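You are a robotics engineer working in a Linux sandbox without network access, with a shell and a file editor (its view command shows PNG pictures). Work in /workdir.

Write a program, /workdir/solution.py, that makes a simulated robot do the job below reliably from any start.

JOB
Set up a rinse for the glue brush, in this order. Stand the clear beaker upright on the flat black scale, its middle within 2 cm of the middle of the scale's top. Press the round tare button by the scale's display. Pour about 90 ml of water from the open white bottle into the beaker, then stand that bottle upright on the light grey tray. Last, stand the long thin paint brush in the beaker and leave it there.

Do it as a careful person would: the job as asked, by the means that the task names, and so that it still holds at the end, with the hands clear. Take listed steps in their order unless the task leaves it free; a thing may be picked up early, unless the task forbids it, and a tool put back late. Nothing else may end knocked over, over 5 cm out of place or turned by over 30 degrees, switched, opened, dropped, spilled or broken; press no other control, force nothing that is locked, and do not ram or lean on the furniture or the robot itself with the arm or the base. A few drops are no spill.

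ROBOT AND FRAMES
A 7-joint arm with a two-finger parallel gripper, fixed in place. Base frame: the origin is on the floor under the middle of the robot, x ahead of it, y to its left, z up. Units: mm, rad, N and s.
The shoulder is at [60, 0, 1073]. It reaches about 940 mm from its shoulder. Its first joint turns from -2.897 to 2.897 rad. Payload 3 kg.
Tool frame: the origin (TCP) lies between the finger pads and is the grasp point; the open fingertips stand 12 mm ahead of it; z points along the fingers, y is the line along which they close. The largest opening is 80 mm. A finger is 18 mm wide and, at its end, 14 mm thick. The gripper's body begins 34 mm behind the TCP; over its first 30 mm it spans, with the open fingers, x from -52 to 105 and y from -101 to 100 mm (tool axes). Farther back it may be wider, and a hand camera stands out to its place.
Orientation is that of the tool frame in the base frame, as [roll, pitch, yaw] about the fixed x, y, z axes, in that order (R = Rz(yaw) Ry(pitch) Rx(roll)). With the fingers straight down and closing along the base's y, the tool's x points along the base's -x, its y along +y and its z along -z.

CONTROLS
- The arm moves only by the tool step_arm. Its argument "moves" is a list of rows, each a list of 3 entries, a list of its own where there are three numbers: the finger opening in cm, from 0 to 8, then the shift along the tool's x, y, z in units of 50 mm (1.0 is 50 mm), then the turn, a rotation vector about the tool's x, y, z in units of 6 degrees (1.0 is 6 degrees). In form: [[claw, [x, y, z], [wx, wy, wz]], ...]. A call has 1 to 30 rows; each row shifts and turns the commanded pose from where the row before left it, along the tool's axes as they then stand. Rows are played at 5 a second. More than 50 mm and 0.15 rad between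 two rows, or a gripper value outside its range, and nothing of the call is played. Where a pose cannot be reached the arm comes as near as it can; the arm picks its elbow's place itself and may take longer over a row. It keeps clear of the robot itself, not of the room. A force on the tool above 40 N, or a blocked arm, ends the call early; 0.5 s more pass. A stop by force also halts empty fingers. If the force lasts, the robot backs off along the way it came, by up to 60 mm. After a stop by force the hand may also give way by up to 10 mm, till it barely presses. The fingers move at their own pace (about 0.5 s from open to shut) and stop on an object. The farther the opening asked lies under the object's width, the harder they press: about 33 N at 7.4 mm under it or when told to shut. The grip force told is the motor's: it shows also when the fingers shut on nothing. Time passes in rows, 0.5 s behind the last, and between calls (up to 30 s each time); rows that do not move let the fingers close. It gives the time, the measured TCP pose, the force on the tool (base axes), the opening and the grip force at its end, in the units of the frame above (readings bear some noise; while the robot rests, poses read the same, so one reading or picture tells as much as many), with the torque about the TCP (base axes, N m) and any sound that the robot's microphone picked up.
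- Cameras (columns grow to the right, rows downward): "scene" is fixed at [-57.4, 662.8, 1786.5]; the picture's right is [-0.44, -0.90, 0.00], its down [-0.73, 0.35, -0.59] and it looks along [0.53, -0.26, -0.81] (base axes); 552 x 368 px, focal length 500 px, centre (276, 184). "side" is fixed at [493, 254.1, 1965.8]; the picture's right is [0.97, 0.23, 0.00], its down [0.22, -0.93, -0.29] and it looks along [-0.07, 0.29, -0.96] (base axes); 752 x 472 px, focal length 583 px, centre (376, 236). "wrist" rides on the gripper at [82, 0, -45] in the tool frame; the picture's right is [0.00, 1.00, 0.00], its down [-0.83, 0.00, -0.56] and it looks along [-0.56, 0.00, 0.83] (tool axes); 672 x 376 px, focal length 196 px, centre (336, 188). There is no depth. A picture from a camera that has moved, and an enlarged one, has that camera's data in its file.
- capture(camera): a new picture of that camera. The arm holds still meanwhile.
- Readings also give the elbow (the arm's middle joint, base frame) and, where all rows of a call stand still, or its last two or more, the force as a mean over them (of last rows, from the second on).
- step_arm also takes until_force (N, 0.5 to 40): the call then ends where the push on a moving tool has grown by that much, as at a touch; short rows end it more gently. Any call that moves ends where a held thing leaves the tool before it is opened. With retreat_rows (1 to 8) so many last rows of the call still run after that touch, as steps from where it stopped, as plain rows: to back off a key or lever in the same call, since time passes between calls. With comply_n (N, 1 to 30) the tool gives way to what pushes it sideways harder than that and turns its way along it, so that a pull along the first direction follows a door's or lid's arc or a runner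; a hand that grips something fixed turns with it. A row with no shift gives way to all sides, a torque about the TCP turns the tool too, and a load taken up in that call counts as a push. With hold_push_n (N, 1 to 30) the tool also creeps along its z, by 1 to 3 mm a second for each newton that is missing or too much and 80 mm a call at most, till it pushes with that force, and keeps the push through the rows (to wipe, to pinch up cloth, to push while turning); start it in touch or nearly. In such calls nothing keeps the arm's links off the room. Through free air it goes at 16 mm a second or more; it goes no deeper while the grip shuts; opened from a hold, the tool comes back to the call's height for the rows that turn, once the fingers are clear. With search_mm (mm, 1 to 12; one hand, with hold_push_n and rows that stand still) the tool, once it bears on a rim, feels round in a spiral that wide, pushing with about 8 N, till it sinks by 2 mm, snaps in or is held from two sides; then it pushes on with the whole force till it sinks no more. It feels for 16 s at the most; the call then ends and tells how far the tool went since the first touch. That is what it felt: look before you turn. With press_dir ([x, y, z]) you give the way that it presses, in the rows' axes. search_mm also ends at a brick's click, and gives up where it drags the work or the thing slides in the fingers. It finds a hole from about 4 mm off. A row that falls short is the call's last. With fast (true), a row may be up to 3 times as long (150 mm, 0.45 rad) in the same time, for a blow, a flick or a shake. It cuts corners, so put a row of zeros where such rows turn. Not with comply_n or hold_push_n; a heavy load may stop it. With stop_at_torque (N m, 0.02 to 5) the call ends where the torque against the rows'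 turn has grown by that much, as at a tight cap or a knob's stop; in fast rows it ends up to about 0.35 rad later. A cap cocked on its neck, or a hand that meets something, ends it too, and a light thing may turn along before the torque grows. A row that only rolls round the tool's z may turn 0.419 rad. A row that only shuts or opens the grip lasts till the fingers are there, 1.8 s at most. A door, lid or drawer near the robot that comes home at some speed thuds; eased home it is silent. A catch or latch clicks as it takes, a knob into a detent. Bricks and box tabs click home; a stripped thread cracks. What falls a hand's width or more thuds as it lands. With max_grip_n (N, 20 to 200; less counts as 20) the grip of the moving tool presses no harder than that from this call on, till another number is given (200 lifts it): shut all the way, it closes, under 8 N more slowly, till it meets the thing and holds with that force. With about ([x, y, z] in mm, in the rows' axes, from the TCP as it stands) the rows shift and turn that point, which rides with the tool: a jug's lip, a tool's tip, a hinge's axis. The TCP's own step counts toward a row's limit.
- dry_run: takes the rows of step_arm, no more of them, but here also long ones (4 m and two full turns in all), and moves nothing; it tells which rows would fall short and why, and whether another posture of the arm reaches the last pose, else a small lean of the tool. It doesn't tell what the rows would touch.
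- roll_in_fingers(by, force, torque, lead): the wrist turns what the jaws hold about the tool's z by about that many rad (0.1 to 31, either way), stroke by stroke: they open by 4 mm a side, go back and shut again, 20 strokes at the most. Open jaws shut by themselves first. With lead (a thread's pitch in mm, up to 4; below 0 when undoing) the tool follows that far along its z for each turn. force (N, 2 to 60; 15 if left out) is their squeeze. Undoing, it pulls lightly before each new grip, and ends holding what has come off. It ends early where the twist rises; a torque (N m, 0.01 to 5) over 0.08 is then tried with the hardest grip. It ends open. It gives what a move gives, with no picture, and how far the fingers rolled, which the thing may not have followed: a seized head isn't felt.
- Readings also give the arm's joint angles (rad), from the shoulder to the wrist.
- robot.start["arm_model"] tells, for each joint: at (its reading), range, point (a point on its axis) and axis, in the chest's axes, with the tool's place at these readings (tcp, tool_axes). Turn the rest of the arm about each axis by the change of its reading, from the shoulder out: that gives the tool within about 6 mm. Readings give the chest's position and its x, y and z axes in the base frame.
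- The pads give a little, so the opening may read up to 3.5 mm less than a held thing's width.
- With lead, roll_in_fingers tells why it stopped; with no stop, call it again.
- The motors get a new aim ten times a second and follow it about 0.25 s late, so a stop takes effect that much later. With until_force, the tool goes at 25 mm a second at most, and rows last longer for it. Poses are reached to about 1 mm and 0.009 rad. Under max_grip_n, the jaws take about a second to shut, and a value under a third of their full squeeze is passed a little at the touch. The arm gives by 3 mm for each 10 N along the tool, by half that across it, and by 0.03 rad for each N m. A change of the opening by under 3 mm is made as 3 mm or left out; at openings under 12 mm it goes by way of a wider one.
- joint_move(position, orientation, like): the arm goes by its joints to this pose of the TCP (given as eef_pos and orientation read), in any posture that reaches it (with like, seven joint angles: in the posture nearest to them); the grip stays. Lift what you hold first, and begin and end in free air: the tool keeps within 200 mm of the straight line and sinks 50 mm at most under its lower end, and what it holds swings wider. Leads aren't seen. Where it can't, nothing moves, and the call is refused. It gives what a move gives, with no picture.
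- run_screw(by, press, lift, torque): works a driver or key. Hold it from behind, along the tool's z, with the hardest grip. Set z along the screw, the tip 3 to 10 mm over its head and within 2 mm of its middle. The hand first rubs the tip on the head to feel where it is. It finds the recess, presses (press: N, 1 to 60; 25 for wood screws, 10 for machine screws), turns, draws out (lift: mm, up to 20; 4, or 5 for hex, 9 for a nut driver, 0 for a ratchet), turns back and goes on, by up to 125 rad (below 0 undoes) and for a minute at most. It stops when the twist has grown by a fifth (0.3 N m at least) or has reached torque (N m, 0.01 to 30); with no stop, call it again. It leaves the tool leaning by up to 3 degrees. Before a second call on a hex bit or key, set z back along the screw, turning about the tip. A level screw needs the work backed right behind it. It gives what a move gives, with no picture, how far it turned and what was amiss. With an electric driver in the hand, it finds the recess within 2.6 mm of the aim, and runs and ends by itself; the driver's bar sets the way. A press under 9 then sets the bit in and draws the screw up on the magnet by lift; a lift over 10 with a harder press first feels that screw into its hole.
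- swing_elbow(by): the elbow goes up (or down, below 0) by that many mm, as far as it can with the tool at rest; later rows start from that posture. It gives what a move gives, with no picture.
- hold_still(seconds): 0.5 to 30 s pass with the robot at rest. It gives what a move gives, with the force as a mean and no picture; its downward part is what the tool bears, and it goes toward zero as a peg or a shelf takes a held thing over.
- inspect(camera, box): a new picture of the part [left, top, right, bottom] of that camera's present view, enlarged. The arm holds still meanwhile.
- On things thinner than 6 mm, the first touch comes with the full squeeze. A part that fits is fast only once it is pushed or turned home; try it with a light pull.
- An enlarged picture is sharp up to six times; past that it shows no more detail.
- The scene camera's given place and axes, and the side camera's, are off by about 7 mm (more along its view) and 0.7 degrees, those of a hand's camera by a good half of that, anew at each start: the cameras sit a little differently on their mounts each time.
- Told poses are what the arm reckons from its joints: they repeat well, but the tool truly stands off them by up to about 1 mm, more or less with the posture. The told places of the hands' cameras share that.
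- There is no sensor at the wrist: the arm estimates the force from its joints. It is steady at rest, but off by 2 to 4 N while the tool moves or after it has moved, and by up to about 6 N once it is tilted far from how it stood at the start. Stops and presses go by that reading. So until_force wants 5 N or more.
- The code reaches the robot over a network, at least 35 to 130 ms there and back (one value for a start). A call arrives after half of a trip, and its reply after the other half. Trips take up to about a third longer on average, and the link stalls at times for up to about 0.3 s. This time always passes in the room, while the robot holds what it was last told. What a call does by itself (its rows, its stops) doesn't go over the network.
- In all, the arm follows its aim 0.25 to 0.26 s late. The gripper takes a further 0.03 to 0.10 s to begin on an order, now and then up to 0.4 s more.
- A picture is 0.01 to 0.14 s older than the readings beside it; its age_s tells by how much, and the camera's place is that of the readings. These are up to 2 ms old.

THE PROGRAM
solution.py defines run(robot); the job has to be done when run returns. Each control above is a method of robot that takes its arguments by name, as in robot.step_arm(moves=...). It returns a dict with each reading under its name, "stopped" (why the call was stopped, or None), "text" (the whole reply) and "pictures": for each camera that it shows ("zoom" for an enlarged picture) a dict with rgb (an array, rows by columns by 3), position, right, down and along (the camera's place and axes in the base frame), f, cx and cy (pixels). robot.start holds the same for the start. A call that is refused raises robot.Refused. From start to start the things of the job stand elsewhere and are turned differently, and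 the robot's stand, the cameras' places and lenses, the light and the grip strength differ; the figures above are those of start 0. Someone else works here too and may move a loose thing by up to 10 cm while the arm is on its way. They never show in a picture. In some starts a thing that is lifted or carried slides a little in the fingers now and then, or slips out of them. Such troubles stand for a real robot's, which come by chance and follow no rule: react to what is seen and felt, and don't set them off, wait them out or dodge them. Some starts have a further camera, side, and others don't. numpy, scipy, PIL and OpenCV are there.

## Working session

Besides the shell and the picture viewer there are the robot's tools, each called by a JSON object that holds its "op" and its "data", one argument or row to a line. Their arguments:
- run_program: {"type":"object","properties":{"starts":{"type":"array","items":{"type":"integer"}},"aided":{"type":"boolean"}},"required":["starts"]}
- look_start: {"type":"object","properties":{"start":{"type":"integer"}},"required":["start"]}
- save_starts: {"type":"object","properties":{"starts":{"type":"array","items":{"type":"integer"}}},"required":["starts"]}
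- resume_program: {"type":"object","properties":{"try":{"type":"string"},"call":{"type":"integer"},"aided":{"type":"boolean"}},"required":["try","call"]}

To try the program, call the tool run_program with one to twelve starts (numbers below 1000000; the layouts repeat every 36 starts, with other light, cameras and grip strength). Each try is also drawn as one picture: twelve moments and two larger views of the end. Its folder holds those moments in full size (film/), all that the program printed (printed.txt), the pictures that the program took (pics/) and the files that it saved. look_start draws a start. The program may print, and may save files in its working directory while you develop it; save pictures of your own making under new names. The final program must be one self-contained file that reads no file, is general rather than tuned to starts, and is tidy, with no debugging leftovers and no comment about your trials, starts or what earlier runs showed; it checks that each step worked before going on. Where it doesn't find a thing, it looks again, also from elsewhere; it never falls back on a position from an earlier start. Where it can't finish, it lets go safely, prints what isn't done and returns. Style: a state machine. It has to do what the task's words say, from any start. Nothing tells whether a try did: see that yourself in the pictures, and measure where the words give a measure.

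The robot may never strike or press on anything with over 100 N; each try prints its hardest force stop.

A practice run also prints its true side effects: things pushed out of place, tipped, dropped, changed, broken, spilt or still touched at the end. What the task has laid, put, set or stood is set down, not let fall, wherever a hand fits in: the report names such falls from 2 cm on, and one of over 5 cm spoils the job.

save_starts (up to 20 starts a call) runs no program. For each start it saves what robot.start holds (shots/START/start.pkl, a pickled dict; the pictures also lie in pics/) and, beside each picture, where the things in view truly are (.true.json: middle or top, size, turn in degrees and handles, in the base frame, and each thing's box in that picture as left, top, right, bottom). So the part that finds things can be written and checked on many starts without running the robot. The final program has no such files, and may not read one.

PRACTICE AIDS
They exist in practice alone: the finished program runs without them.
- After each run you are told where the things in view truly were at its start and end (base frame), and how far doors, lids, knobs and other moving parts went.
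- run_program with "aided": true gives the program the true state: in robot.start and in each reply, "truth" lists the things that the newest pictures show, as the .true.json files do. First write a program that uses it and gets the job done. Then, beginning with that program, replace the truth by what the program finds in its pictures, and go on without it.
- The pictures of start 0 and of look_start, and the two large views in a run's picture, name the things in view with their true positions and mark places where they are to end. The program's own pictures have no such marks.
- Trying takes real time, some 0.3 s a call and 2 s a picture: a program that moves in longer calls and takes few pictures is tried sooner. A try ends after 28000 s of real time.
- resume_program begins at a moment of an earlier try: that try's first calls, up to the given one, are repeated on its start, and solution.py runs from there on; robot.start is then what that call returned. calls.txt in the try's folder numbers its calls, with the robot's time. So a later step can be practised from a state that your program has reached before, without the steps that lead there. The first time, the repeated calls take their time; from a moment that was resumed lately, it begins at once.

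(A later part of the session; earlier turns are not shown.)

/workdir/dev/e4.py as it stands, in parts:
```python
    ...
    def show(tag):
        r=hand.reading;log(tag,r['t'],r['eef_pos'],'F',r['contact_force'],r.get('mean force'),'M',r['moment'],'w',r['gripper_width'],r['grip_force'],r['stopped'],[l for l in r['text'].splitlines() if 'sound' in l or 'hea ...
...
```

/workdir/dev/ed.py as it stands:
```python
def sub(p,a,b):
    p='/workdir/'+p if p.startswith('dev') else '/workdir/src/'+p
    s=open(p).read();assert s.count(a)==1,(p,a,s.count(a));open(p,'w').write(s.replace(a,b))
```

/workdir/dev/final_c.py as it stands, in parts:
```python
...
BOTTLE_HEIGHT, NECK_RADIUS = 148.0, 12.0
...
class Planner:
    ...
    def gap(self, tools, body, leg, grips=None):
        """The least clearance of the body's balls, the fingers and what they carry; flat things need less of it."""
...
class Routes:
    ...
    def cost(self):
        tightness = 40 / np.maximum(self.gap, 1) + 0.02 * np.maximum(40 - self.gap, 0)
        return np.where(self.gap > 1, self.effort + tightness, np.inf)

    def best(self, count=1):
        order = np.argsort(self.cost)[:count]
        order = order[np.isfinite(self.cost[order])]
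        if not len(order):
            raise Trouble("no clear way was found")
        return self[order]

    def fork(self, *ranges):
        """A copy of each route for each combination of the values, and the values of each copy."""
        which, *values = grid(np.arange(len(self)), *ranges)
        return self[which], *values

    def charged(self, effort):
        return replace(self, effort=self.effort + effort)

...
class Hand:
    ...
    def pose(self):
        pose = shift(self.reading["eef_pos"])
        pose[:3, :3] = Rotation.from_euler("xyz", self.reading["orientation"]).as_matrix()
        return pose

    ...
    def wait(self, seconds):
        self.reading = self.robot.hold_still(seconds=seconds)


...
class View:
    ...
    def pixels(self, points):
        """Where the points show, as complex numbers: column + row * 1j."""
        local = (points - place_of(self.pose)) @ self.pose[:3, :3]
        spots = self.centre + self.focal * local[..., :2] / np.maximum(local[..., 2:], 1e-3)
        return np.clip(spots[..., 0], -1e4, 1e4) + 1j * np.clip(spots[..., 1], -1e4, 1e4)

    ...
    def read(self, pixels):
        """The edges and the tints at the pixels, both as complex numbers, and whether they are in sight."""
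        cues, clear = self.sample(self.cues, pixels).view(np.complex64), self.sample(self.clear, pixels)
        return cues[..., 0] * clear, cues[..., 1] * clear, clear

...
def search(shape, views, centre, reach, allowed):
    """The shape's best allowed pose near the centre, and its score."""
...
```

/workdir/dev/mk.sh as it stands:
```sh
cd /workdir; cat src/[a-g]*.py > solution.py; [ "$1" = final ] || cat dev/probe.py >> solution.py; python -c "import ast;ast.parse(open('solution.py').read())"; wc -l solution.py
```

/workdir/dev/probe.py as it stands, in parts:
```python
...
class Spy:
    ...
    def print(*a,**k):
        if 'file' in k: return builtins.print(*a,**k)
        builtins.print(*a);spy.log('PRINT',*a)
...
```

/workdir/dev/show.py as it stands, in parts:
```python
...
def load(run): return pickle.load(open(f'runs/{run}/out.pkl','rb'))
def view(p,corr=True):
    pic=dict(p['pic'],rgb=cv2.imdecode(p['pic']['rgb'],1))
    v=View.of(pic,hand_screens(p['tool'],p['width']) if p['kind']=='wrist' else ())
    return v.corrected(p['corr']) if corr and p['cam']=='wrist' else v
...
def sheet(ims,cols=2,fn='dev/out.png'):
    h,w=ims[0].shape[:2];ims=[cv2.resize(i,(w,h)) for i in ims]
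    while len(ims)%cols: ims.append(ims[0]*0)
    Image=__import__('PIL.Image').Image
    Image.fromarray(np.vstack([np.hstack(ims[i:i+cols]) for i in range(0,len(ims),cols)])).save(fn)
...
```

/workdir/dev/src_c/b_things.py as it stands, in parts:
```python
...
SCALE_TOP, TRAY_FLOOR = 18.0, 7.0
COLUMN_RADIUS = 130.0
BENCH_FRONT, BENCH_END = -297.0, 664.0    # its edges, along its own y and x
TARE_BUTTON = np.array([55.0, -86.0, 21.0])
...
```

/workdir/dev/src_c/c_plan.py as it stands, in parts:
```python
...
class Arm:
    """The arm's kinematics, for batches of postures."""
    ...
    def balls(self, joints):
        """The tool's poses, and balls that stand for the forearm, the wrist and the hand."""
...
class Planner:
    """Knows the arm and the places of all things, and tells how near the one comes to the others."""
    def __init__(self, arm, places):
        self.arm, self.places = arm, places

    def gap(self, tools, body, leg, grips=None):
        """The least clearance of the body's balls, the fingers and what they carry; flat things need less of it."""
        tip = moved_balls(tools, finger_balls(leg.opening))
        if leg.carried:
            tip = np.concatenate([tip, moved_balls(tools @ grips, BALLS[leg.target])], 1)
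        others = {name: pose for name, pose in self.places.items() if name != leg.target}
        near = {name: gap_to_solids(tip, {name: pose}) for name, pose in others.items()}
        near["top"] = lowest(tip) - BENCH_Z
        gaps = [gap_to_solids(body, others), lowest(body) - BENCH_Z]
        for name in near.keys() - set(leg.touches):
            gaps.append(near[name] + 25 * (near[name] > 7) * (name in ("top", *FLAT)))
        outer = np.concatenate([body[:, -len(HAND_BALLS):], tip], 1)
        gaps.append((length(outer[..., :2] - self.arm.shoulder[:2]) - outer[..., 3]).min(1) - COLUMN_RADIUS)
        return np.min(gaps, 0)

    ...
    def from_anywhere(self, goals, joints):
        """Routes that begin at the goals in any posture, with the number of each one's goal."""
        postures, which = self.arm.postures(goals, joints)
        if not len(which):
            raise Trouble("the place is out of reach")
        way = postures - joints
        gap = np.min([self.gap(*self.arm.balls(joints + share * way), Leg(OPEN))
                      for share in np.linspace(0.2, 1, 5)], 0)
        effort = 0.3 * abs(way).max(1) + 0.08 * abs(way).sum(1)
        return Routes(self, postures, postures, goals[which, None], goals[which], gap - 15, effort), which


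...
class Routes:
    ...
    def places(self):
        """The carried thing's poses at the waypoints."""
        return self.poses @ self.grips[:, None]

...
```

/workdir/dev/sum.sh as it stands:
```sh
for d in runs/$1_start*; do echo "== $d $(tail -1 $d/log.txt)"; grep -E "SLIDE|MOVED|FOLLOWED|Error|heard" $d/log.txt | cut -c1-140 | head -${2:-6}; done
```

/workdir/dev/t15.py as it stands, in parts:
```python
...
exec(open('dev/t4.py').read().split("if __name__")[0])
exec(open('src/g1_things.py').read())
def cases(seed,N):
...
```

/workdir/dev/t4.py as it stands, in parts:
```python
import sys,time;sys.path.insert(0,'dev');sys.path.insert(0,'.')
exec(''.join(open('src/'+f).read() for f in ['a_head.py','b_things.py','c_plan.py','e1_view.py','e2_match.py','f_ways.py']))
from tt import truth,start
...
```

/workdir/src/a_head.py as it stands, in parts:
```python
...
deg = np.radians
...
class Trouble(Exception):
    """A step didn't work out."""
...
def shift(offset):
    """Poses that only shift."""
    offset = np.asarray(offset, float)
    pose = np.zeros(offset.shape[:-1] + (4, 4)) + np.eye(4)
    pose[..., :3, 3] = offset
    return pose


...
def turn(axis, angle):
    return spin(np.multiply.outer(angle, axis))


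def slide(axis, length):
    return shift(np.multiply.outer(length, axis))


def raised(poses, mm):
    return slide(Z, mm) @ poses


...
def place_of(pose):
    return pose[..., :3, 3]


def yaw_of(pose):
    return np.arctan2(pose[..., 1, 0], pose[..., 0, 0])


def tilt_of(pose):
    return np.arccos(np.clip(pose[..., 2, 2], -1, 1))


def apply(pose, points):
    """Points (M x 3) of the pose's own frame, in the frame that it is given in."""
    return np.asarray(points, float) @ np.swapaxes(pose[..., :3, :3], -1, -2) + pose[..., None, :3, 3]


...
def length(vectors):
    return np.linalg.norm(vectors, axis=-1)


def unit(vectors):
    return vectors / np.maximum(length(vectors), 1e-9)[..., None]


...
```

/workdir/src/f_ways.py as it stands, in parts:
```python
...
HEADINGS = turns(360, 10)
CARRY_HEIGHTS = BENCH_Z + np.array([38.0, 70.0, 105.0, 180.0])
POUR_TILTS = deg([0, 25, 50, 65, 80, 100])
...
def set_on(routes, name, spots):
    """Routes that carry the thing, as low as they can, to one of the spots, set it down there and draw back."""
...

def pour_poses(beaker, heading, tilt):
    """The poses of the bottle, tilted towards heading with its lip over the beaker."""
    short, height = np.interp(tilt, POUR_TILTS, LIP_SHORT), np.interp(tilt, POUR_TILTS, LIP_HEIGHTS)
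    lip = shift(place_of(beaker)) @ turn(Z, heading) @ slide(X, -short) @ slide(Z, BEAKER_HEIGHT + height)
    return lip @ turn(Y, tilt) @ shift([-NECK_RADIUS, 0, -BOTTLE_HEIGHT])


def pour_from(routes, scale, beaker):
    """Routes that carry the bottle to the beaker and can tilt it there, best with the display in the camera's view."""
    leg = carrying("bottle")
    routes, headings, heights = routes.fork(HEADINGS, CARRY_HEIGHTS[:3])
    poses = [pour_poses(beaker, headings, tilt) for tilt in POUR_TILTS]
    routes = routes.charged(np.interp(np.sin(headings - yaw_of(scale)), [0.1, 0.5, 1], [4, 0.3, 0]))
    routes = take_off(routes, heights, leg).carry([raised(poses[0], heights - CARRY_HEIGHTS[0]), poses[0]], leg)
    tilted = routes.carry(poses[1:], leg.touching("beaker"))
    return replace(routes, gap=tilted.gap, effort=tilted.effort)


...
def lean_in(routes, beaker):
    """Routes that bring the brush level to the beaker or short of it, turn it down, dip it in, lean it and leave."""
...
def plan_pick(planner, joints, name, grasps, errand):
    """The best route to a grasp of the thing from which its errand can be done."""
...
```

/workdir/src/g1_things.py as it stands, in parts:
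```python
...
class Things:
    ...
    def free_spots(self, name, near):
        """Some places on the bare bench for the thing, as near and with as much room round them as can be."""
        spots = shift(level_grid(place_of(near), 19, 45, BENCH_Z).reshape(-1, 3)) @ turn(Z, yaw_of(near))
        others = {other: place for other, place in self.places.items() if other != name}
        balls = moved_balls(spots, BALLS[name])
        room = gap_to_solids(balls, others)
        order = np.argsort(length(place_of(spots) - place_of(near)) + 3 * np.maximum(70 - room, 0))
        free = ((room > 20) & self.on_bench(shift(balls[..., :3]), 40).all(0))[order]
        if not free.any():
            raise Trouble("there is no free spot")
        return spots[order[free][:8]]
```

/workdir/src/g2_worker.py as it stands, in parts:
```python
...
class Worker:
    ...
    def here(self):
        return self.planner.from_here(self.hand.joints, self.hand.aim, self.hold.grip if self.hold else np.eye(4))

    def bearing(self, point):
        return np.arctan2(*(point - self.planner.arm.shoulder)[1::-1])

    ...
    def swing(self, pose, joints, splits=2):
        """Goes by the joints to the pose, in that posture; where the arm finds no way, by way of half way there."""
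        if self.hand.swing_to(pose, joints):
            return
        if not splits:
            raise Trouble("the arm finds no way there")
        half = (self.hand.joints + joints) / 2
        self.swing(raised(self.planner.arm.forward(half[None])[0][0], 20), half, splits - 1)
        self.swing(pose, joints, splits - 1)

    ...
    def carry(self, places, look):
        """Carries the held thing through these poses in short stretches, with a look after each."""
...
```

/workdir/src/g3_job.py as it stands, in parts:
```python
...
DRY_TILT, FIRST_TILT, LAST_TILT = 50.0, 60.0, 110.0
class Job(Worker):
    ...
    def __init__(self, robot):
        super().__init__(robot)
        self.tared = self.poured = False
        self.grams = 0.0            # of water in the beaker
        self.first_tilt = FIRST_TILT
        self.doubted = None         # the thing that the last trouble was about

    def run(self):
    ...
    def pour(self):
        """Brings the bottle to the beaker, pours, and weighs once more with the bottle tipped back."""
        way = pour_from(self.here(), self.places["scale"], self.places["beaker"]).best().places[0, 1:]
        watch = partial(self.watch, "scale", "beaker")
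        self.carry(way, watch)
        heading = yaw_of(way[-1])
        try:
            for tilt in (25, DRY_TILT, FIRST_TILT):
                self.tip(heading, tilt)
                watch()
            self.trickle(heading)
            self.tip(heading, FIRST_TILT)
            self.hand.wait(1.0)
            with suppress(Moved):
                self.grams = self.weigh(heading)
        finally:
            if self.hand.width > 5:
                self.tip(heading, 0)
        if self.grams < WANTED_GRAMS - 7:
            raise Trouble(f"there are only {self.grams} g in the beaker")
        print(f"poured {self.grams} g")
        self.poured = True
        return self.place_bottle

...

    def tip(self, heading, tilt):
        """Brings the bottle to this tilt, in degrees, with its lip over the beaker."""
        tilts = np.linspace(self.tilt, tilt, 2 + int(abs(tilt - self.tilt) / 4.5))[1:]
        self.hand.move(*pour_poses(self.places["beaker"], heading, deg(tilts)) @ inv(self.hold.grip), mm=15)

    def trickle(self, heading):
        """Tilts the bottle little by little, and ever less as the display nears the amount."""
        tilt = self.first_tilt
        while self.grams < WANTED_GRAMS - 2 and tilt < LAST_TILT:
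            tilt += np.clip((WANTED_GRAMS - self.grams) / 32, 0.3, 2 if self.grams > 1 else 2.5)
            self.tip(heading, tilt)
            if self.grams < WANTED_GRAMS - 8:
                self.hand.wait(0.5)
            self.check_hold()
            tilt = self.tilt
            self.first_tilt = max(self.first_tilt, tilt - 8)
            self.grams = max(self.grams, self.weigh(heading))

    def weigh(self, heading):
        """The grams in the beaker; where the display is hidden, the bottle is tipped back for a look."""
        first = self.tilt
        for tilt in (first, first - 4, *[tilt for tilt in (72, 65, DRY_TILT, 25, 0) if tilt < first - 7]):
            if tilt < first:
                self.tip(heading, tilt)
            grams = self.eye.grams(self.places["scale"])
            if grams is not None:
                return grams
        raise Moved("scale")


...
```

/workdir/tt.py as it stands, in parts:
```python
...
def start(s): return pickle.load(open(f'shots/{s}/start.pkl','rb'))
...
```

View /workdir/runs/041_start31/film.png

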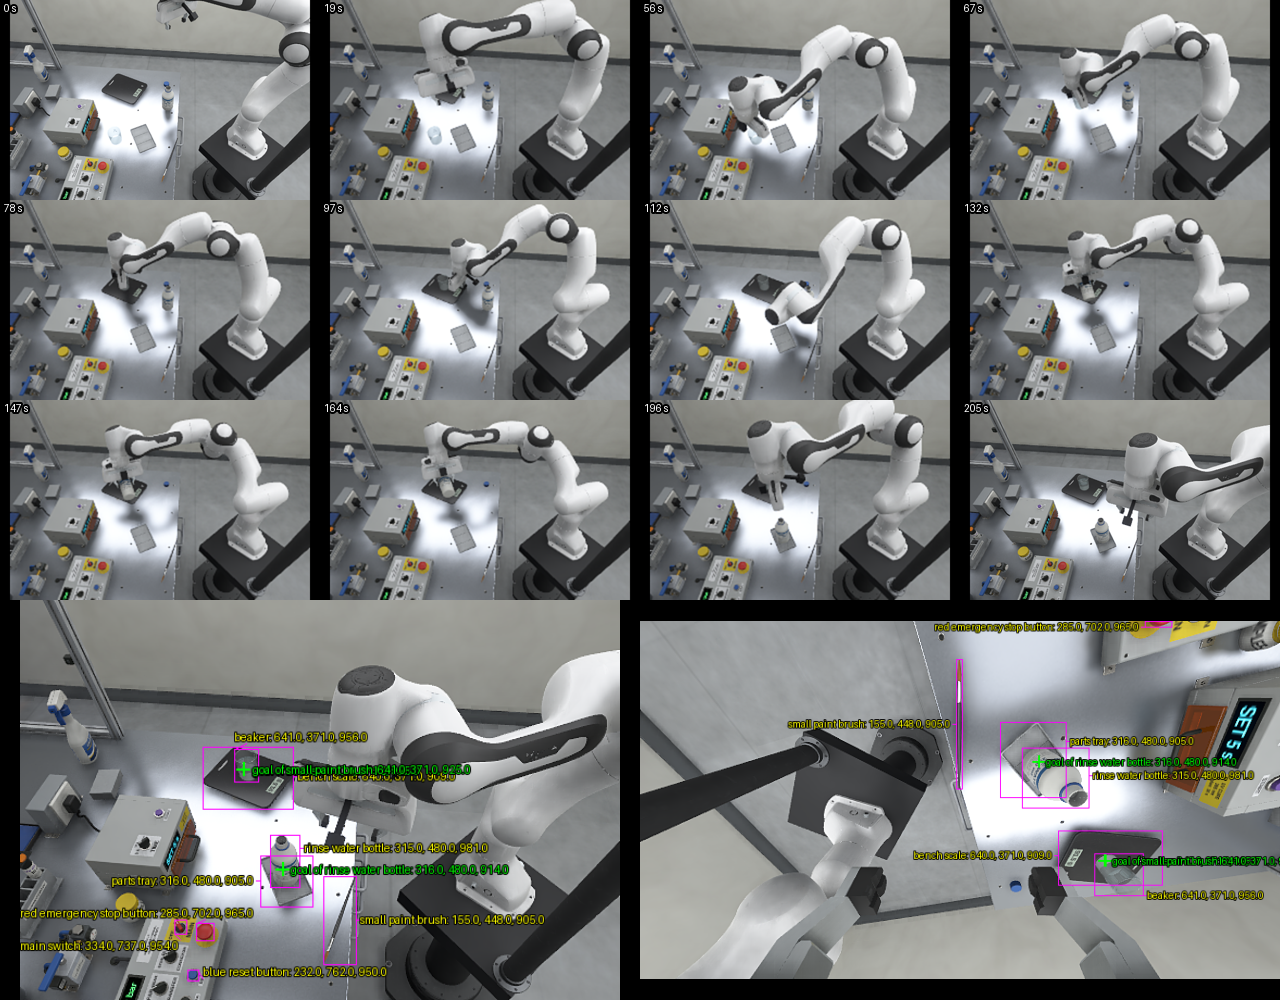

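```bash
cd /workdir; cat > dev/x19.py <<'E'
exec(open('dev/t4.py').read().split("if __name__")[0])
import glob,re
np.set_printoptions(precision=0)
for s in range(36):
    st=start(s);print(s,np.array(st['pictures']['scene']['position']),end=' | ')
print()
E=[]
for d in sorted(glob.glob('runs/0[234]*_start*')):
    if not os.path.exists(d+'/calls.pkl') or int(d[5:8])<21: continue
    for c in pickle.load(open(d+'/calls.pkl','rb')):
        m=re.search(r'elbow: \[(.*?)\]',c['text'] or '')
        if m: E.append([*map(float,m[1].split(',')),c['name']=='joint_move',int(d.split('start')[1])%36])
E=np.array(E);print(len(E))
J=E[E[:,3]==1];print(J[np.argsort(J[:,0])[:25]])
E
python dev/x19.py
```

```text
0 [ -57.  663. 1786.] | 1 [  93. 1244. 1650.] | 2 [-330.  620. 1730.] | 3 [1088.  356. 1747.] | 4 [1020.  453. 1856.] | 5 [ 596. -258. 1686.] | 6 [ 709. -285. 1703.] | 7 [  71.  994. 1711.] | 8 [1061.  338. 1793.] | 9 [ 218. 1240. 1662.] | 10 [1168.    2. 1594.] | 11 [-530.  679. 1596.] | 12 [1038.  181. 1780.] | 13 [1135.  319. 1812.] | 14 [1116.   97. 1672.] | 15 [ 572. -316. 1720.] | 16 [   9. 1174. 1563.] | 17 [-343.  612. 1676.] | 18 [ 858. -290. 1642.] | 19 [ 502. -371. 1735.] | 20 [ 436. -389. 1624.] | 21 [ 574.  -48. 1774.] | 22 [ 382. -394. 1647.] | 23 [1054.   42. 1782.] | 24 [-272.  679. 1874.] | 25 [ 898.  970. 1982.] | 26 [-233.  766. 1768.] | 27 [1124.   13. 1564.] | 28 [ 848. -124. 1584.] | 29 [-342.  714. 1542.] | 30 [1185.   98. 1625.] | 31 [-135.  744. 1792.] | 32 [-550.  912. 1805.] | 33 [ 990.  395. 1754.] | 34 [1048.  -85. 1728.] | 35 [  54. 1015. 1682.] | 
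10001
[[ -95.  -29. 1359.    1.   31.]
 [ -76.   97. 1354.    1.   31.]
 [ -72.  123. 1345.    1.   10.]
 [ -71.   86. 1360.    1.   10.]
 [ -71.  159. 1326.    1.   10.]
 [ -67.   79. 1363.    1.   31.]
 [ -67.   79. 1363.    1.   31.]
 [ -67.   79. 1363.    1.   31.]
 [ -66.   79. 1364.    1.   31.]
 [ -66.   80. 1363.    1.   31.]
 [ -66.   79. 1364.    1.   31.]
 [ -64.  140. 1341.    1.   22.]
 [ -64.   79. 1365.    1.   31.]
 [ -62.   81. 1365.    1.   25.]
 [ -61.  159. 1331.    1.   24.]
 [ -61.   83. 1365.    1.   25.]
 [ -61.   80. 1366.    1.   25.]
 [ -60.   30. 1375.    1.   21.]
 [ -60.  216. 1287.    1.   23.]
 [ -60.  151. 1337.    1.   24.]
 [ -57.   24. 1377.    1.   33.]
 [ -56.  180. 1319.    1.    2.]
 [ -55.   61. 1372.    1.   16.]
 [ -55.  194. 1309.    1.   10.]
 [ -54.   69. 1371.    1.   24.]]
```

```bash
cd /workdir; cat > dev/x20.py <<'E'
exec(open('dev/show.py').read().split("if __name__")[0])
ims=[]
for run,px in (('040_start21',(277,130)),('040_start407205',(207,565-451))):
    p=[p for p in load(run) if p['held']=='bottle' and p['kind']=='wrist'][0];v=view(p)
    d=v.pose[:3,:3]@np.r_[(np.array(px)/1.2-v.centre)/v.focal,1];o=place_of(v.pose)
    b=o+d*(750-o[2])/d[2];print(run,b)
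P=load('040_start31')
b=np.array([-170,140,0.])
pts=np.array([b+[0,0,z] for z in range(740,1900,50)])
for run in ('040_start31','040_start21'):
  cand=[p for p in load(run) if p['kind']=='wrist' and not p['held']]
  def vis(p):
    v=view(p);q=v.pixels(pts);return ((q.real>0)&(q.real<672)&(q.imag>0)&(q.imag<340)&(apply(inv(v.pose),pts)[:,2]>0)).sum()
  for p in sorted(cand,key=vis)[-6::5]:
    v=view(p);im=v.rgb.copy()
    for q in v.pixels(pts): cv2.circle(im,(int(q.real),int(q.imag)),2,(255,0,0),-1)
    ims.append(im)
sheet(ims)
E
python dev/x20.py
```

```text
040_start21 [-164.8  172.6  750. ]
040_start407205 [-154.1  163.8  750. ]
```

View /workdir/dev/out.png

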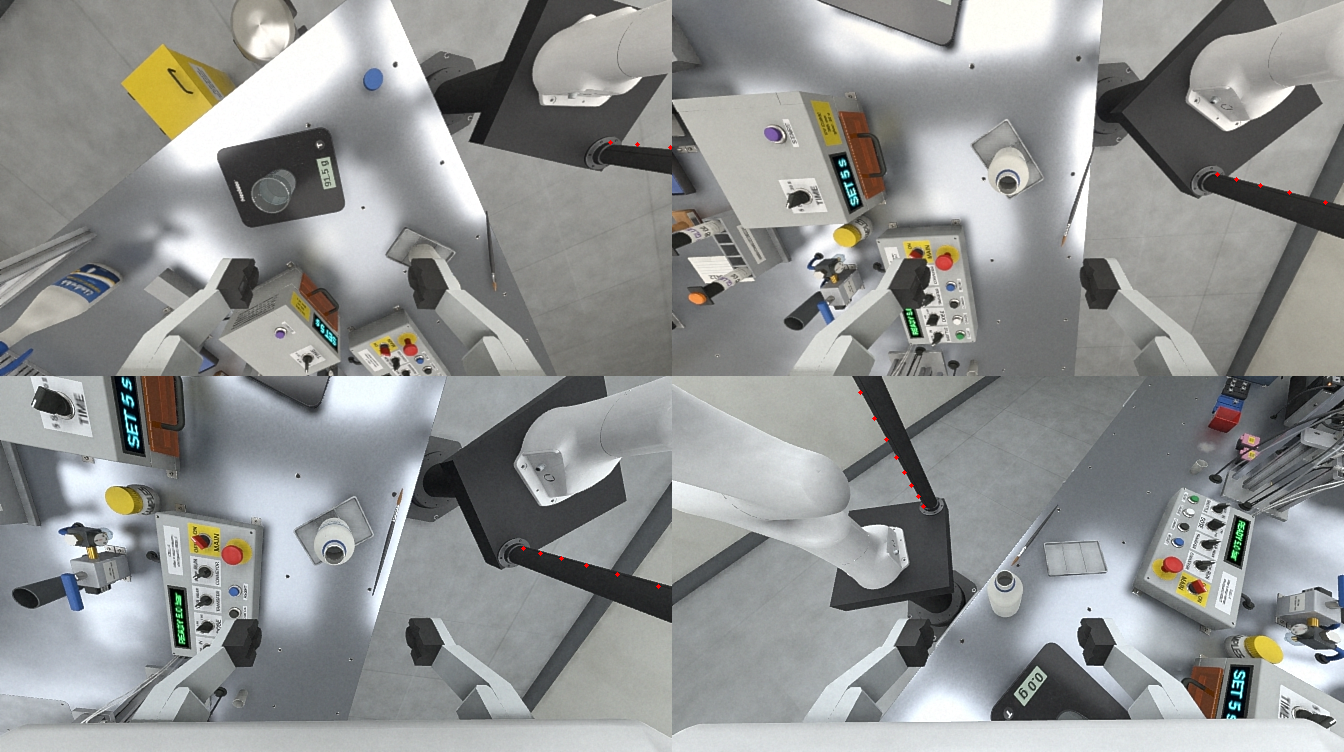

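```bash
cd /workdir; cat > dev/tmp.py <<'E'
exec(open('dev/ed.py').read())
sub('b_things.py','''COLUMN_RADIUS = 130.0
''','''COLUMN_RADIUS = 130.0                     # of the arm's own foot
MAST, MAST_RADIUS = (-160.0, 162.0), 25.0  # on the robot's plate
''')
sub('b_things.py','''COLUMN_RADIUS = 130.0                     # of the arm's own foot
MAST, MAST_RADIUS = (-160.0, 162.0), 25.0  # on the robot's plate
BENCH_FRONT, BENCH_END = -297.0, 664.0    # its edges, along its own y and x
''','''COLUMN_RADIUS = 130.0                       # round the arm's own foot
MAST, MAST_RADIUS = (-160.0, 162.0), 25.0   # the pole on the robot's plate
BENCH_FRONT, BENCH_END = -297.0, 664.0      # its edges, along its own y and x
''')
sub('c_plan.py','''        gaps.append((length(outer[..., :2] - self.arm.shoulder[:2]) - outer[..., 3]).min(1) - COLUMN_RADIUS)
''','''        for balls, axis, radius in ((outer, self.arm.shoulder[:2], COLUMN_RADIUS), (body, MAST, MAST_RADIUS)):
            gaps.append((length(balls[..., :2] - axis) - balls[..., 3]).min(1) - radius)
''')
sub('c_plan.py','''        self.arm, self.places = arm, places
''','''        self.arm, self.places = arm, places
        self.refused = []       # postures to which the arm found no way
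''')
sub('c_plan.py','''        effort = 0.3 * abs(way).max(1) + 0.08 * abs(way).sum(1)
''','''        effort = 0.3 * abs(way).max(1) + 0.08 * abs(way).sum(1)
        effort += sum(10 * (length(postures - refused) < 0.5) for refused in self.refused)
''')
sub('g2_worker.py','''        if not splits:
            raise Trouble("the arm finds no way there")
''','''        if not splits:
            self.planner.refused.append(joints)
            raise Trouble("the arm finds no way there")
''')
E
python dev/tmp.py; cat > dev/x21.py <<'E'
exec(open('dev/t4.py').read().split("if __name__")[0])
np.set_printoptions(precision=2)
P=pickle.load(open('runs/040_start407205/out.pkl','rb'));pl0=dict([p for p in P if p['n']<=113][-1]['places'])
C=pickle.load(open('runs/040_start407205/calls.pkl','rb'))
q=np.array([c for c in C if c['n']<=113 and c['joint angles']][-1]['joint angles'])
st=start(407205%36);pl=Planner(Arm(st),pl0)
for k,v in pl0.items(): print(k,place_of(v),np.degrees(yaw_of(v)).round(),length((place_of(v)-pl.arm.shoulder)[:2]).round())
def bot(r):
    r=pour_from(r,pl0['scale'],pl0['beaker']);print('  pours',np.isfinite(r.cost).sum(),end='')
    r=set_on(r[np.argsort(r.cost)[:8]],'bottle',raised(pl0['tray'],7));print(' sets',np.isfinite(r.cost).sum())
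    return r
for b in (place_of(pl0['bottle']),[489,207,900],[500,300,900],[600,230,900]):
    pl0['bottle']=shift(b);t=time.time()
    try: r=plan_pick(pl,q,'bottle',bottle_grasps,bot);print(b,r.cost,r.gap,np.degrees(yaw_of(r.places[0])).round())
    except Trouble as e: print(b,e)
    print(time.time()-t)
E
python dev/x21.py
```

```text
bench [320.33 668.25 900.  ] -45.0 717.0
scale [745.33 423.   900.  ] -41.0 805.0
tray [341.08 522.   900.  ] 25.0 593.0
brush [110.33 600.25 900.  ] 179.0 602.0
beaker [746.58 422.5  918.  ] 0.0 806.0
bottle [687.97 198.96 900.  ] 0.0 659.0
  pours 0Traceback (most recent call last):
  File "/workdir/dev/x21.py", line 14, in <module>
    try: r=plan_pick(pl,q,'bottle',bottle_grasps,bot);print(b,r.cost,r.gap,np.degrees(yaw_of(r.places[0])).round())
           ~~~~~~~~~^^^^^^^^^^^^^^^^^^^^^^^^^^^^^^^^^
  File "<string>", line 968, in plan_pick
  File "/workdir/dev/x21.py", line 10, in bot
    r=set_on(r[np.argsort(r.cost)[:8]],'bottle',raised(pl0['tray'],7));print(' sets',np.isfinite(r.cost).sum())
  File "<string>", line 917, in set_on
  File "<string>", line 78, in raised
ValueError: matmul: Input operand 1 has a mismatch in its core dimension 0, with gufunc signature (n?,k),(k,m?)->(n?,m?) (size 2304 is different from 4)
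```

```bash
cd /workdir; sed -i "s/raised(pl0\['tray'\],7))/raised(pl0['tray'],7)[None])/" dev/x21.py; python dev/x21.py
```

```text
bench [320.33 668.25 900.  ] -45.0 717.0
scale [745.33 423.   900.  ] -41.0 805.0
tray [341.08 522.   900.  ] 25.0 593.0
brush [110.33 600.25 900.  ] 179.0 602.0
beaker [746.58 422.5  918.  ] 0.0 806.0
bottle [687.97 198.96 900.  ] 0.0 659.0
  pours 0 sets 0
  pours 0 sets 0
  pours 0 sets 0
  pours 0 sets 0
  pours 0 sets 0
  pours 0 sets 0
[687.97 198.96 900.  ] there is no clear way to take the bottle
10.26916790008545
  pours 0 sets 0
  pours 0 sets 0
  pours 0 sets 0
  pours 0 sets 0
  pours 0 sets 0
  pours 0 sets 0
[489, 207, 900] there is no clear way to take the bottle
11.021710872650146
  pours 0 sets 0
  pours 0 sets 0
  pours 0 sets 0
  pours 0 sets 0
  pours 0 sets 0
  pours 0 sets 0
[500, 300, 900] there is no clear way to take the bottle
10.723546743392944
  pours 0 sets 0
  pours 0 sets 0
  pours 0 sets 0
  pours 0 sets 0
  pours 0 sets 0
  pours 0 sets 0
[600, 230, 900] there is no clear way to take the bottle
10.651190280914307
```

```bash
cd /workdir; grep -H "TRUTH MOVED" runs/0[234]*/log.txt | grep -v "tilt [1-9]" | sed 's/runs\///;s/\/log.txt//' | awk '{print $1,$2,$5,$6,$7,$8,$10,$11,$12,$13}' | grep -v brush | head -50; python - <<'E'
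exec(open('dev/t4.py').read().split("if __name__")[0])
print(sorted(int(length((place_of(places(s)['scale'])-[60,0,0])[:2])) for s in range(36)))
E
```

```text
020_start28:[60 130s] beaker [386.0, 676.0, 938.0] -> [385.0, 673.0, 938.0]
022_start23:[331 325s] beaker [765.0, 255.0, 956.0] -> [766.0, 250.0, 956.0]
022_start24:[327 382s] beaker [615.0, 367.0, 956.0] -> [616.0, 364.0, 956.0]
022_start26:[248 250s] beaker [668.0, 336.0, 956.0] -> [666.0, 340.0, 956.0]
025_start67:[24 58s] beaker [390.0, 583.0, 938.0] -> [368.0, 632.0, 938.0]
030_start10:[533 588s] tray [305.0, 409.0, 905.0] -> [302.0, 407.0, 905.0]
030_start10:[534 591s] tray [302.0, 407.0, 905.0] -> [287.0, 413.0, 905.0]
030_start10:[610 664s] beaker [692.0, 244.0, 956.0] -> [696.0, 238.0, 956.0]
031_start10:[448 463s] beaker [691.0, 244.0, 956.0] -> [694.0, 239.0, 956.0]
034_start513063:[69 108s] beaker [705.0, 417.0, 956.0] -> [702.0, 411.0, 956.0]
034_start513063:[70 108s] beaker [702.0, 411.0, 956.0] -> [691.0, 391.0, 956.0]
034_start513063:[71 111s] beaker [691.0, 391.0, 956.0] -> [678.0, 369.0, 956.0]
035_start26:[24 64s] beaker [539.0, 522.0, 938.0] -> [458.0, 503.0, 938.0]
035_start69:[364 409s] beaker [609.0, 387.0, 956.0] -> [609.0, 376.0, 956.0]
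035_start69:[365 410s] beaker [609.0, 376.0, 956.0] -> [608.0, 373.0, 956.0]
037_start513063:[56 501s] beaker [705.0, 419.0, 956.0] -> [699.0, 420.0, 956.0]
040_start14:[24 58s] beaker [411.0, 678.0, 938.0] -> [379.0, 605.0, 938.0]
040_start21:[99 145s] beaker [509.0, 435.0, 956.0] -> [518.0, 441.0, 956.0]
040_start21:[99 145s] scale [508.0, 436.0, 909.0] -> [518.0, 441.0, 909.0]
040_start21:[316 359s] beaker [518.0, 441.0, 956.0] -> [525.0, 442.0, 956.0]
040_start407205:[82 132s] beaker [724.0, 403.0, 956.0] -> [745.0, 421.0, 956.0]
040_start407205:[82 132s] scale [723.0, 403.0, 909.0] -> [744.0, 422.0, 909.0]
[625, 647, 648, 654, 663, 664, 672, 677, 677, 680, 682, 688, 694, 695, 697, 702, 704, 715, 716, 716, 725, 725, 728, 734, 734, 737, 740, 742, 744, 745, 748, 750, 757, 768, 773, 774]
```

```bash
cd /workdir; cp -r src dev/src_pre_roll; cat > dev/tmp.py <<'E'
exec(open('dev/ed.py').read())
sub('f_ways.py','''def pour_poses(beaker, heading, tilt):
    """The poses of the bottle, tilted towards heading with its lip over the beaker."""''','''def pour_poses(beaker, heading, roll, tilt):
    """The poses of the bottle, rolled about its axis and tilted towards heading with its lip over the beaker."""''')
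sub('f_ways.py','''    return lip @ turn(Y, tilt) @ shift([-NECK_RADIUS, 0, -BOTTLE_HEIGHT])
''','''    return lip @ turn(Y, tilt) @ shift([-NECK_RADIUS, 0, -BOTTLE_HEIGHT]) @ turn(Z, roll)
''')
sub('f_ways.py','''    routes, headings, heights = routes.fork(HEADINGS, CARRY_HEIGHTS[:3])
    poses = [pour_poses(beaker, headings, tilt) for tilt in POUR_TILTS]
    routes = routes.charged(np.interp(np.sin(headings - yaw_of(scale)), [0.1, 0.5, 1], [4, 0.3, 0]))
''','''    routes, headings, rolls, heights = routes.fork(HEADINGS, deg([0, 30, -30]), CARRY_HEIGHTS[:3])
    poses = [pour_poses(beaker, headings, rolls, tilt) for tilt in POUR_TILTS]
    routes = routes.charged(np.interp(np.sin(headings - yaw_of(scale)), [0.1, 0.5, 1], [4, 0.3, 0]) + 8 * abs(rolls))
''')
E
python dev/tmp.py; cat > dev/x21.py <<'E'
exec(open('dev/t4.py').read().split("if __name__")[0])
np.set_printoptions(precision=1)
P=pickle.load(open('runs/040_start407205/out.pkl','rb'));pl0=dict([p for p in P if p['n']<=113][-1]['places'])
C=pickle.load(open('runs/040_start407205/calls.pkl','rb'))
q=np.array([c for c in C if c['n']<=113 and c['joint angles']][-1]['joint angles'])
st=start(407205%36);pl=Planner(Arm(st),pl0)
def bot(r):
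    r=pour_from(r,pl0['scale'],pl0['beaker'])
    return set_on(r[np.argsort(r.cost)[:8]],'bottle',raised(pl0['tray'],7)[None])
s0,b0=pl0['scale'],pl0['beaker'];out=unit((place_of(s0)-pl.arm.shoulder)*[1,1,0]);bb=pl0['bottle']
for d in (-30,0,25,50,75):
    pl0['scale']=slide(out,d)@s0;pl0['beaker']=slide(out,d)@b0;t=time.time();pl0['bottle']=bb
    try:
        r=plan_pick(pl,q,'bottle',bottle_grasps,bot);w=r.places[0,6];h=np.arctan2(*(place_of(pl0['beaker'])-place_of(w))[1::-1]);print(806+d,r.cost,r.gap,np.degrees([h,yaw_of(w)-h]).round(),end=' ')
    except Trouble as e: print(806+d,e,end=' ')
    print(f'{time.time()-t:.0f}s',end=' ');pl0['bottle']=raised(pl0['tray'],7)
    try: r=plan_pick(pl,q,'brush',brush_grasps,lambda r:lean_in(r,pl0['beaker']));print('brush',r.cost,r.gap)
    except Trouble as e: print(e)
E
python dev/x21.py
```

```text
776 [8.1] [15.1] [110.   0.] 6s brush [8.8] [27.3]
806 [11.8] [17.6] [110. -30.] 6s brush [9.] [25.]
831 [9.2] [18.3] [100. -30.] 12s brush [9.] [25.]
856 [10.] [18.4] [100. -30.] 12s brush [9.3] [25.]
881 there is no clear way to take the bottle 36s brush [10.5] [19.4]
```

```bash
cd /workdir; cat > dev/tmp.py <<'E'
exec(open('dev/ed.py').read())
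sub('a_head.py','''def tilt_of(pose):''','''def bearing_of(offset):
    return np.arctan2(offset[1], offset[0])


def tilt_of(pose):''')
sub('g2_worker.py','''        return np.arctan2(*(point - self.planner.arm.shoulder)[1::-1])''','''        return bearing_of(point - self.planner.arm.shoulder)''')
sub('g3_job.py','''        way = pour_from(self.here(), self.places["scale"], self.places["beaker"]).best().places[0, 1:]
        watch = partial(self.watch, "scale", "beaker")
        self.carry(way, watch)
        heading = yaw_of(way[-1])
        try:
            for tilt in (25, DRY_TILT, FIRST_TILT):
                self.tip(heading, tilt)
                watch()
            self.trickle(heading)
            self.tip(heading, FIRST_TILT)
            self.hand.wait(1.0)
            with suppress(Moved):
                self.grams = self.weigh(heading)
        finally:
            if self.hand.width > 5:
                self.tip(heading, 0)
''','''        beaker, watch = self.places["beaker"], partial(self.watch, "scale", "beaker")
        way = pour_from(self.here(), self.places["scale"], beaker).best().places[0, 1:]
        heading = bearing_of(place_of(beaker) - place_of(way[-1]))
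        self.pour_poses = partial(pour_poses, beaker, heading, yaw_of(way[-1]) - heading)
        self.carry(way, watch)
        try:
            for tilt in (25, DRY_TILT, FIRST_TILT):
                self.tip(tilt)
                watch()
            self.trickle()
            self.tip(FIRST_TILT)
            self.hand.wait(1.0)
            with suppress(Moved):
                self.grams = self.weigh()
        finally:
            if self.hand.width > 5:
                self.tip(0)
''')
sub('g3_job.py','''    def tip(self, heading, tilt):''','''    def tip(self, tilt):''')
sub('g3_job.py','''*pour_poses(self.places["beaker"], heading, deg(tilts)) @''','''*self.pour_poses(deg(tilts)) @''')
sub('g3_job.py','''    def trickle(self, heading):''','''    def trickle(self):''')
sub('g3_job.py','''            self.tip(heading, tilt)
            if self.grams <''','''            self.tip(tilt)
            if self.grams <''')
sub('g3_job.py','''self.weigh(heading))''','''self.weigh())''')
sub('g3_job.py','''    def weigh(self, heading):''','''    def weigh(self):''')
sub('g3_job.py','''                self.tip(heading, tilt)
            grams =''','''                self.tip(tilt)
            grams =''')
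sub('g3_job.py','''        self.first_tilt = FIRST_TILT
''','''        self.first_tilt = FIRST_TILT
        self.pour_poses = None      # gives the bottle's poses for its tilts in the present pour
''')
sub('g1_things.py','''        """Some places on the bare bench for the thing, as near and with as much room round them as can be."""''','''        """Some places on the bare bench for the thing: as near, as roomy and as easy to reach as can be."""''')
sub('g1_things.py','''        order = np.argsort(length(place_of(spots) - place_of(near)) + 3 * np.maximum(70 - room, 0))
''','''        stretch = np.maximum(abs(length(place_of(spots)[:, :2]) - 600) - 120, 0)
        order = np.argsort(length(place_of(spots) - place_of(near)) + 3 * np.maximum(70 - room, 0) + 2 * stretch)
''')
sub('f_ways.py','''    """Routes that carry the bottle to the beaker and can tilt it there, best with the display in the camera's view."""''','''    """Routes that carry the bottle to the beaker and can tilt it there, best unrolled and with the display in view."""''')
E
python dev/tmp.py; grep -n "heading" src/g3_job.py; awk 'length>120' src/*.py
cat > dev/x22.py <<'E'
exec(open('dev/t4.py').read().split("if __name__")[0])
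for s in range(int(sys.argv[1]),36,2):
    st=start(s);P=places(s);pl=Planner(Arm(st),P);q=np.array(st['joint angles']);out=[]
    spot=raised(P['scale'],18);tray=raised(P['tray'],7)
    def bot(r):
        r=pour_from(r,P['scale'],P['beaker'])
        return set_on(r[np.argsort(r.cost)[:8]],'bottle',tray[None])
    for name,gs,on,dest in [('beaker',beaker_grasps,lambda r:set_on(r,'beaker',spot[None]),spot),('bottle',bottle_grasps,bot,tray),('brush',brush_grasps,lambda r:lean_in(r,P['beaker']),None)]:
        t=time.process_time()
        try:
            r=plan_pick(pl,q,name,gs,on);W=r.places[0];x=''
            if name=='bottle':
                h=bearing_of(place_of(P['beaker'])-place_of(W[6]));x=f" roll {(np.degrees(yaw_of(W[6])-h)+180)%360-180:.0f} disp {np.degrees(np.arccos(np.sin(h-yaw_of(P['scale'])))):.0f}"
            if name=='brush':
                g=inv(r.grips[0]);x=f" b{-g[0,3]:.0f} {'O' if g[0,0]>0 else 'H'}"
            out.append(f"{name[:3]} c{r.cost[0]:.1f} g{r.gap[0]:.0f} z{W[4,2,3]-900:.0f}{x} {time.process_time()-t:.0f}s");q=r.first[0]
        except Trouble as e: out.append(f'{name} FAIL {e}')
        if dest is not None: P[name]=dest
    print(s,' | '.join(out),flush=True)
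E
(timeout 570 python dev/x22.py 0 > /tmp/a.txt & timeout 570 python dev/x22.py 1 > /tmp/b.txt; wait); sort -n /tmp/a.txt /tmp/b.txt
```

```text
3:# Looks over the bench: bearing from the middle of things, heading from inward and tilt, all in degrees.
54:            for aside, heading, tilt in looks:
55:                told += self.look_down(self.bench_point(middle + deg(aside), 570), deg(heading), deg(tilt))
114:        heading = bearing_of(place_of(beaker) - place_of(way[-1]))
115:        self.pour_poses = partial(pour_poses, beaker, heading, yaw_of(way[-1]) - heading)
0 bea c7.8 g10 z70 10s | bot c5.2 g20 z38 roll -0 disp 68 8s | bru c4.6 g35 z70 b14 O 4s
1 bea c2.7 g40 z38 2s | bot c6.8 g20 z38 roll 0 disp 78 8s | bru c7.5 g17 z70 b14 O 4s
2 bea c1.8 g44 z38 3s | bot c6.5 g13 z38 roll 0 disp 47 10s | bru c3.7 g35 z70 b14 O 5s
3 bea c4.6 g21 z70 2s | bot c5.0 g14 z38 roll -0 disp 7 7s | bru c8.6 g35 z180 b14 O 3s
4 bea c1.7 g44 z38 3s | bot c4.0 g20 z38 roll 0 disp 58 8s | bru c8.3 g35 z180 b14 O 4s
5 bea c5.6 g12 z38 3s | bot c4.1 g20 z38 roll 0 disp 51 9s | bru c9.5 g25 z180 b14 O 3s
6 bea c6.3 g18 z105 2s | bot c7.5 g15 z38 roll -0 disp 10 7s | bru c4.5 g35 z70 b14 O 5s
7 bea c1.6 g44 z38 3s | bot c3.8 g20 z38 roll 0 disp 5 8s | bru c9.9 g24 z180 b38 O 4s
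8 bea c2.8 g31 z38 3s | bot c5.4 g20 z38 roll 0 disp 66 9s | bru c8.8 g35 z180 b14 O 5s
9 bea c2.0 g44 z38 3s | bot c8.7 g18 z38 roll 30 disp 57 7s | bru c9.7 g29 z180 b14 O 4s
10 bea c1.7 g44 z38 3s | bot c4.2 g20 z38 roll 0 disp 11 8s | bru c9.7 g25 z180 b14 O 4s
11 bea c1.7 g44 z38 4s | bot c4.8 g17 z38 roll -0 disp 53 9s | bru c11.3 g25 z180 b14 O 3s
12 bea c1.8 g40 z38 3s | bot c4.5 g16 z38 roll 0 disp 24 7s | bru c9.0 g33 z180 b14 O 4s
13 bea c5.3 g18 z70 2s | bot c4.6 g16 z38 roll 0 disp 8 8s | bru c9.2 g25 z180 b14 O 4s
14 bea c6.6 g11 z70 6s | bot c5.0 g15 z38 roll -0 disp 29 8s | bru c8.8 g35 z180 b14 O 4s
15 bea c1.8 g41 z38 2s | bot c3.8 g20 z38 roll 0 disp 19 8s | bru c10.0 g35 z180 b14 O 3s
16 bea c1.8 g44 z38 3s | bot c7.2 g17 z38 roll -0 disp 14 8s | bru c3.7 g35 z70 b14 O 5s
17 bea c5.1 g21 z70 2s | bot c4.3 g20 z38 roll -0 disp 55 7s | bru c10.9 g19 z180 b14 O 4s
18 bea c3.3 g21 z38 3s | bot c4.3 g20 z38 roll 0 disp 57 10s | bru c6.1 g18 z70 b14 O 5s
19 bea c4.0 g28 z70 3s | bot c4.6 g20 z38 roll 0 disp 58 10s | bru c4.5 g29 z70 b14 O 6s
20 bea c2.0 g44 z38 3s | bot c5.1 g15 z38 roll 0 disp 53 7s | bru c5.0 g35 z70 b14 O 4s
21 bea c1.7 g44 z38 3s | bot c4.2 g20 z38 roll -0 disp 45 8s | bru c8.4 g21 z70 b62 O 4s
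22 bea c2.1 g43 z38 3s | bot c6.5 g9 z38 roll 0 disp 24 21s | bru c8.5 g35 z180 b14 O 3s
23 bea c3.3 g21 z38 3s | bot c7.9 g17 z38 roll 0 disp 50 8s | bru c4.2 g34 z70 b14 O 5s
24 bea c2.2 g38 z38 3s | bot c4.2 g20 z38 roll 0 disp 59 8s | bru c8.4 g14 z70 b14 O 3s
25 bea c1.7 g44 z38 3s | bot c4.1 g20 z38 roll 0 disp 1 9s | bru c6.2 g19 z70 b14 O 6s
26 bea c1.5 g44 z38 3s | bot c4.2 g20 z38 roll 0 disp 60 8s | bru c4.3 g35 z70 b14 O 5s
27 bea c8.4 g32 z180 2s | bot c8.7 g11 z38 roll -0 disp 48 32s | bru c9.9 g18 z180 b14 O 3s
28 bea c10.6 g7 z105 8s | bot c4.0 g20 z38 roll -0 disp 54 7s | bru c6.3 g15 z70 b14 O 3s
29 bea c2.4 g44 z38 2s | bot c7.7 g15 z38 roll -0 disp 6 8s | bru c6.5 g20 z70 b38 O 5s
30 bea c4.7 g14 z38 2s | bot c5.5 g20 z38 roll 0 disp 2 39s | bru c6.8 g19 z70 b14 O 5s
31 bea c1.6 g44 z38 3s | bot c4.2 g20 z38 roll 0 disp 44 8s | bru c7.4 g19 z70 b38 O 3s
32 bea c3.4 g20 z38 3s | bot c9.0 g16 z38 roll -0 disp 67 7s | bru c4.2 g33 z70 b14 O 5s
33 bea c4.5 g22 z70 2s | bot c4.3 g20 z38 roll 0 disp 46 8s | bru c5.0 g35 z70 b14 O 3s
34 bea c2.3 g39 z38 3s | bot c4.4 g20 z38 roll 0 disp 62 10s | bru c8.9 g25 z180 b14 O 4s
35 bea c3.8 g28 z70 3s | bot c4.4 g20 z38 roll 0 disp 17 9s | bru c5.0 g35 z70 b38 O 5s
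```

```bash
cd /workdir; sh dev/mk.sh
```

```text
1881 solution.py
```

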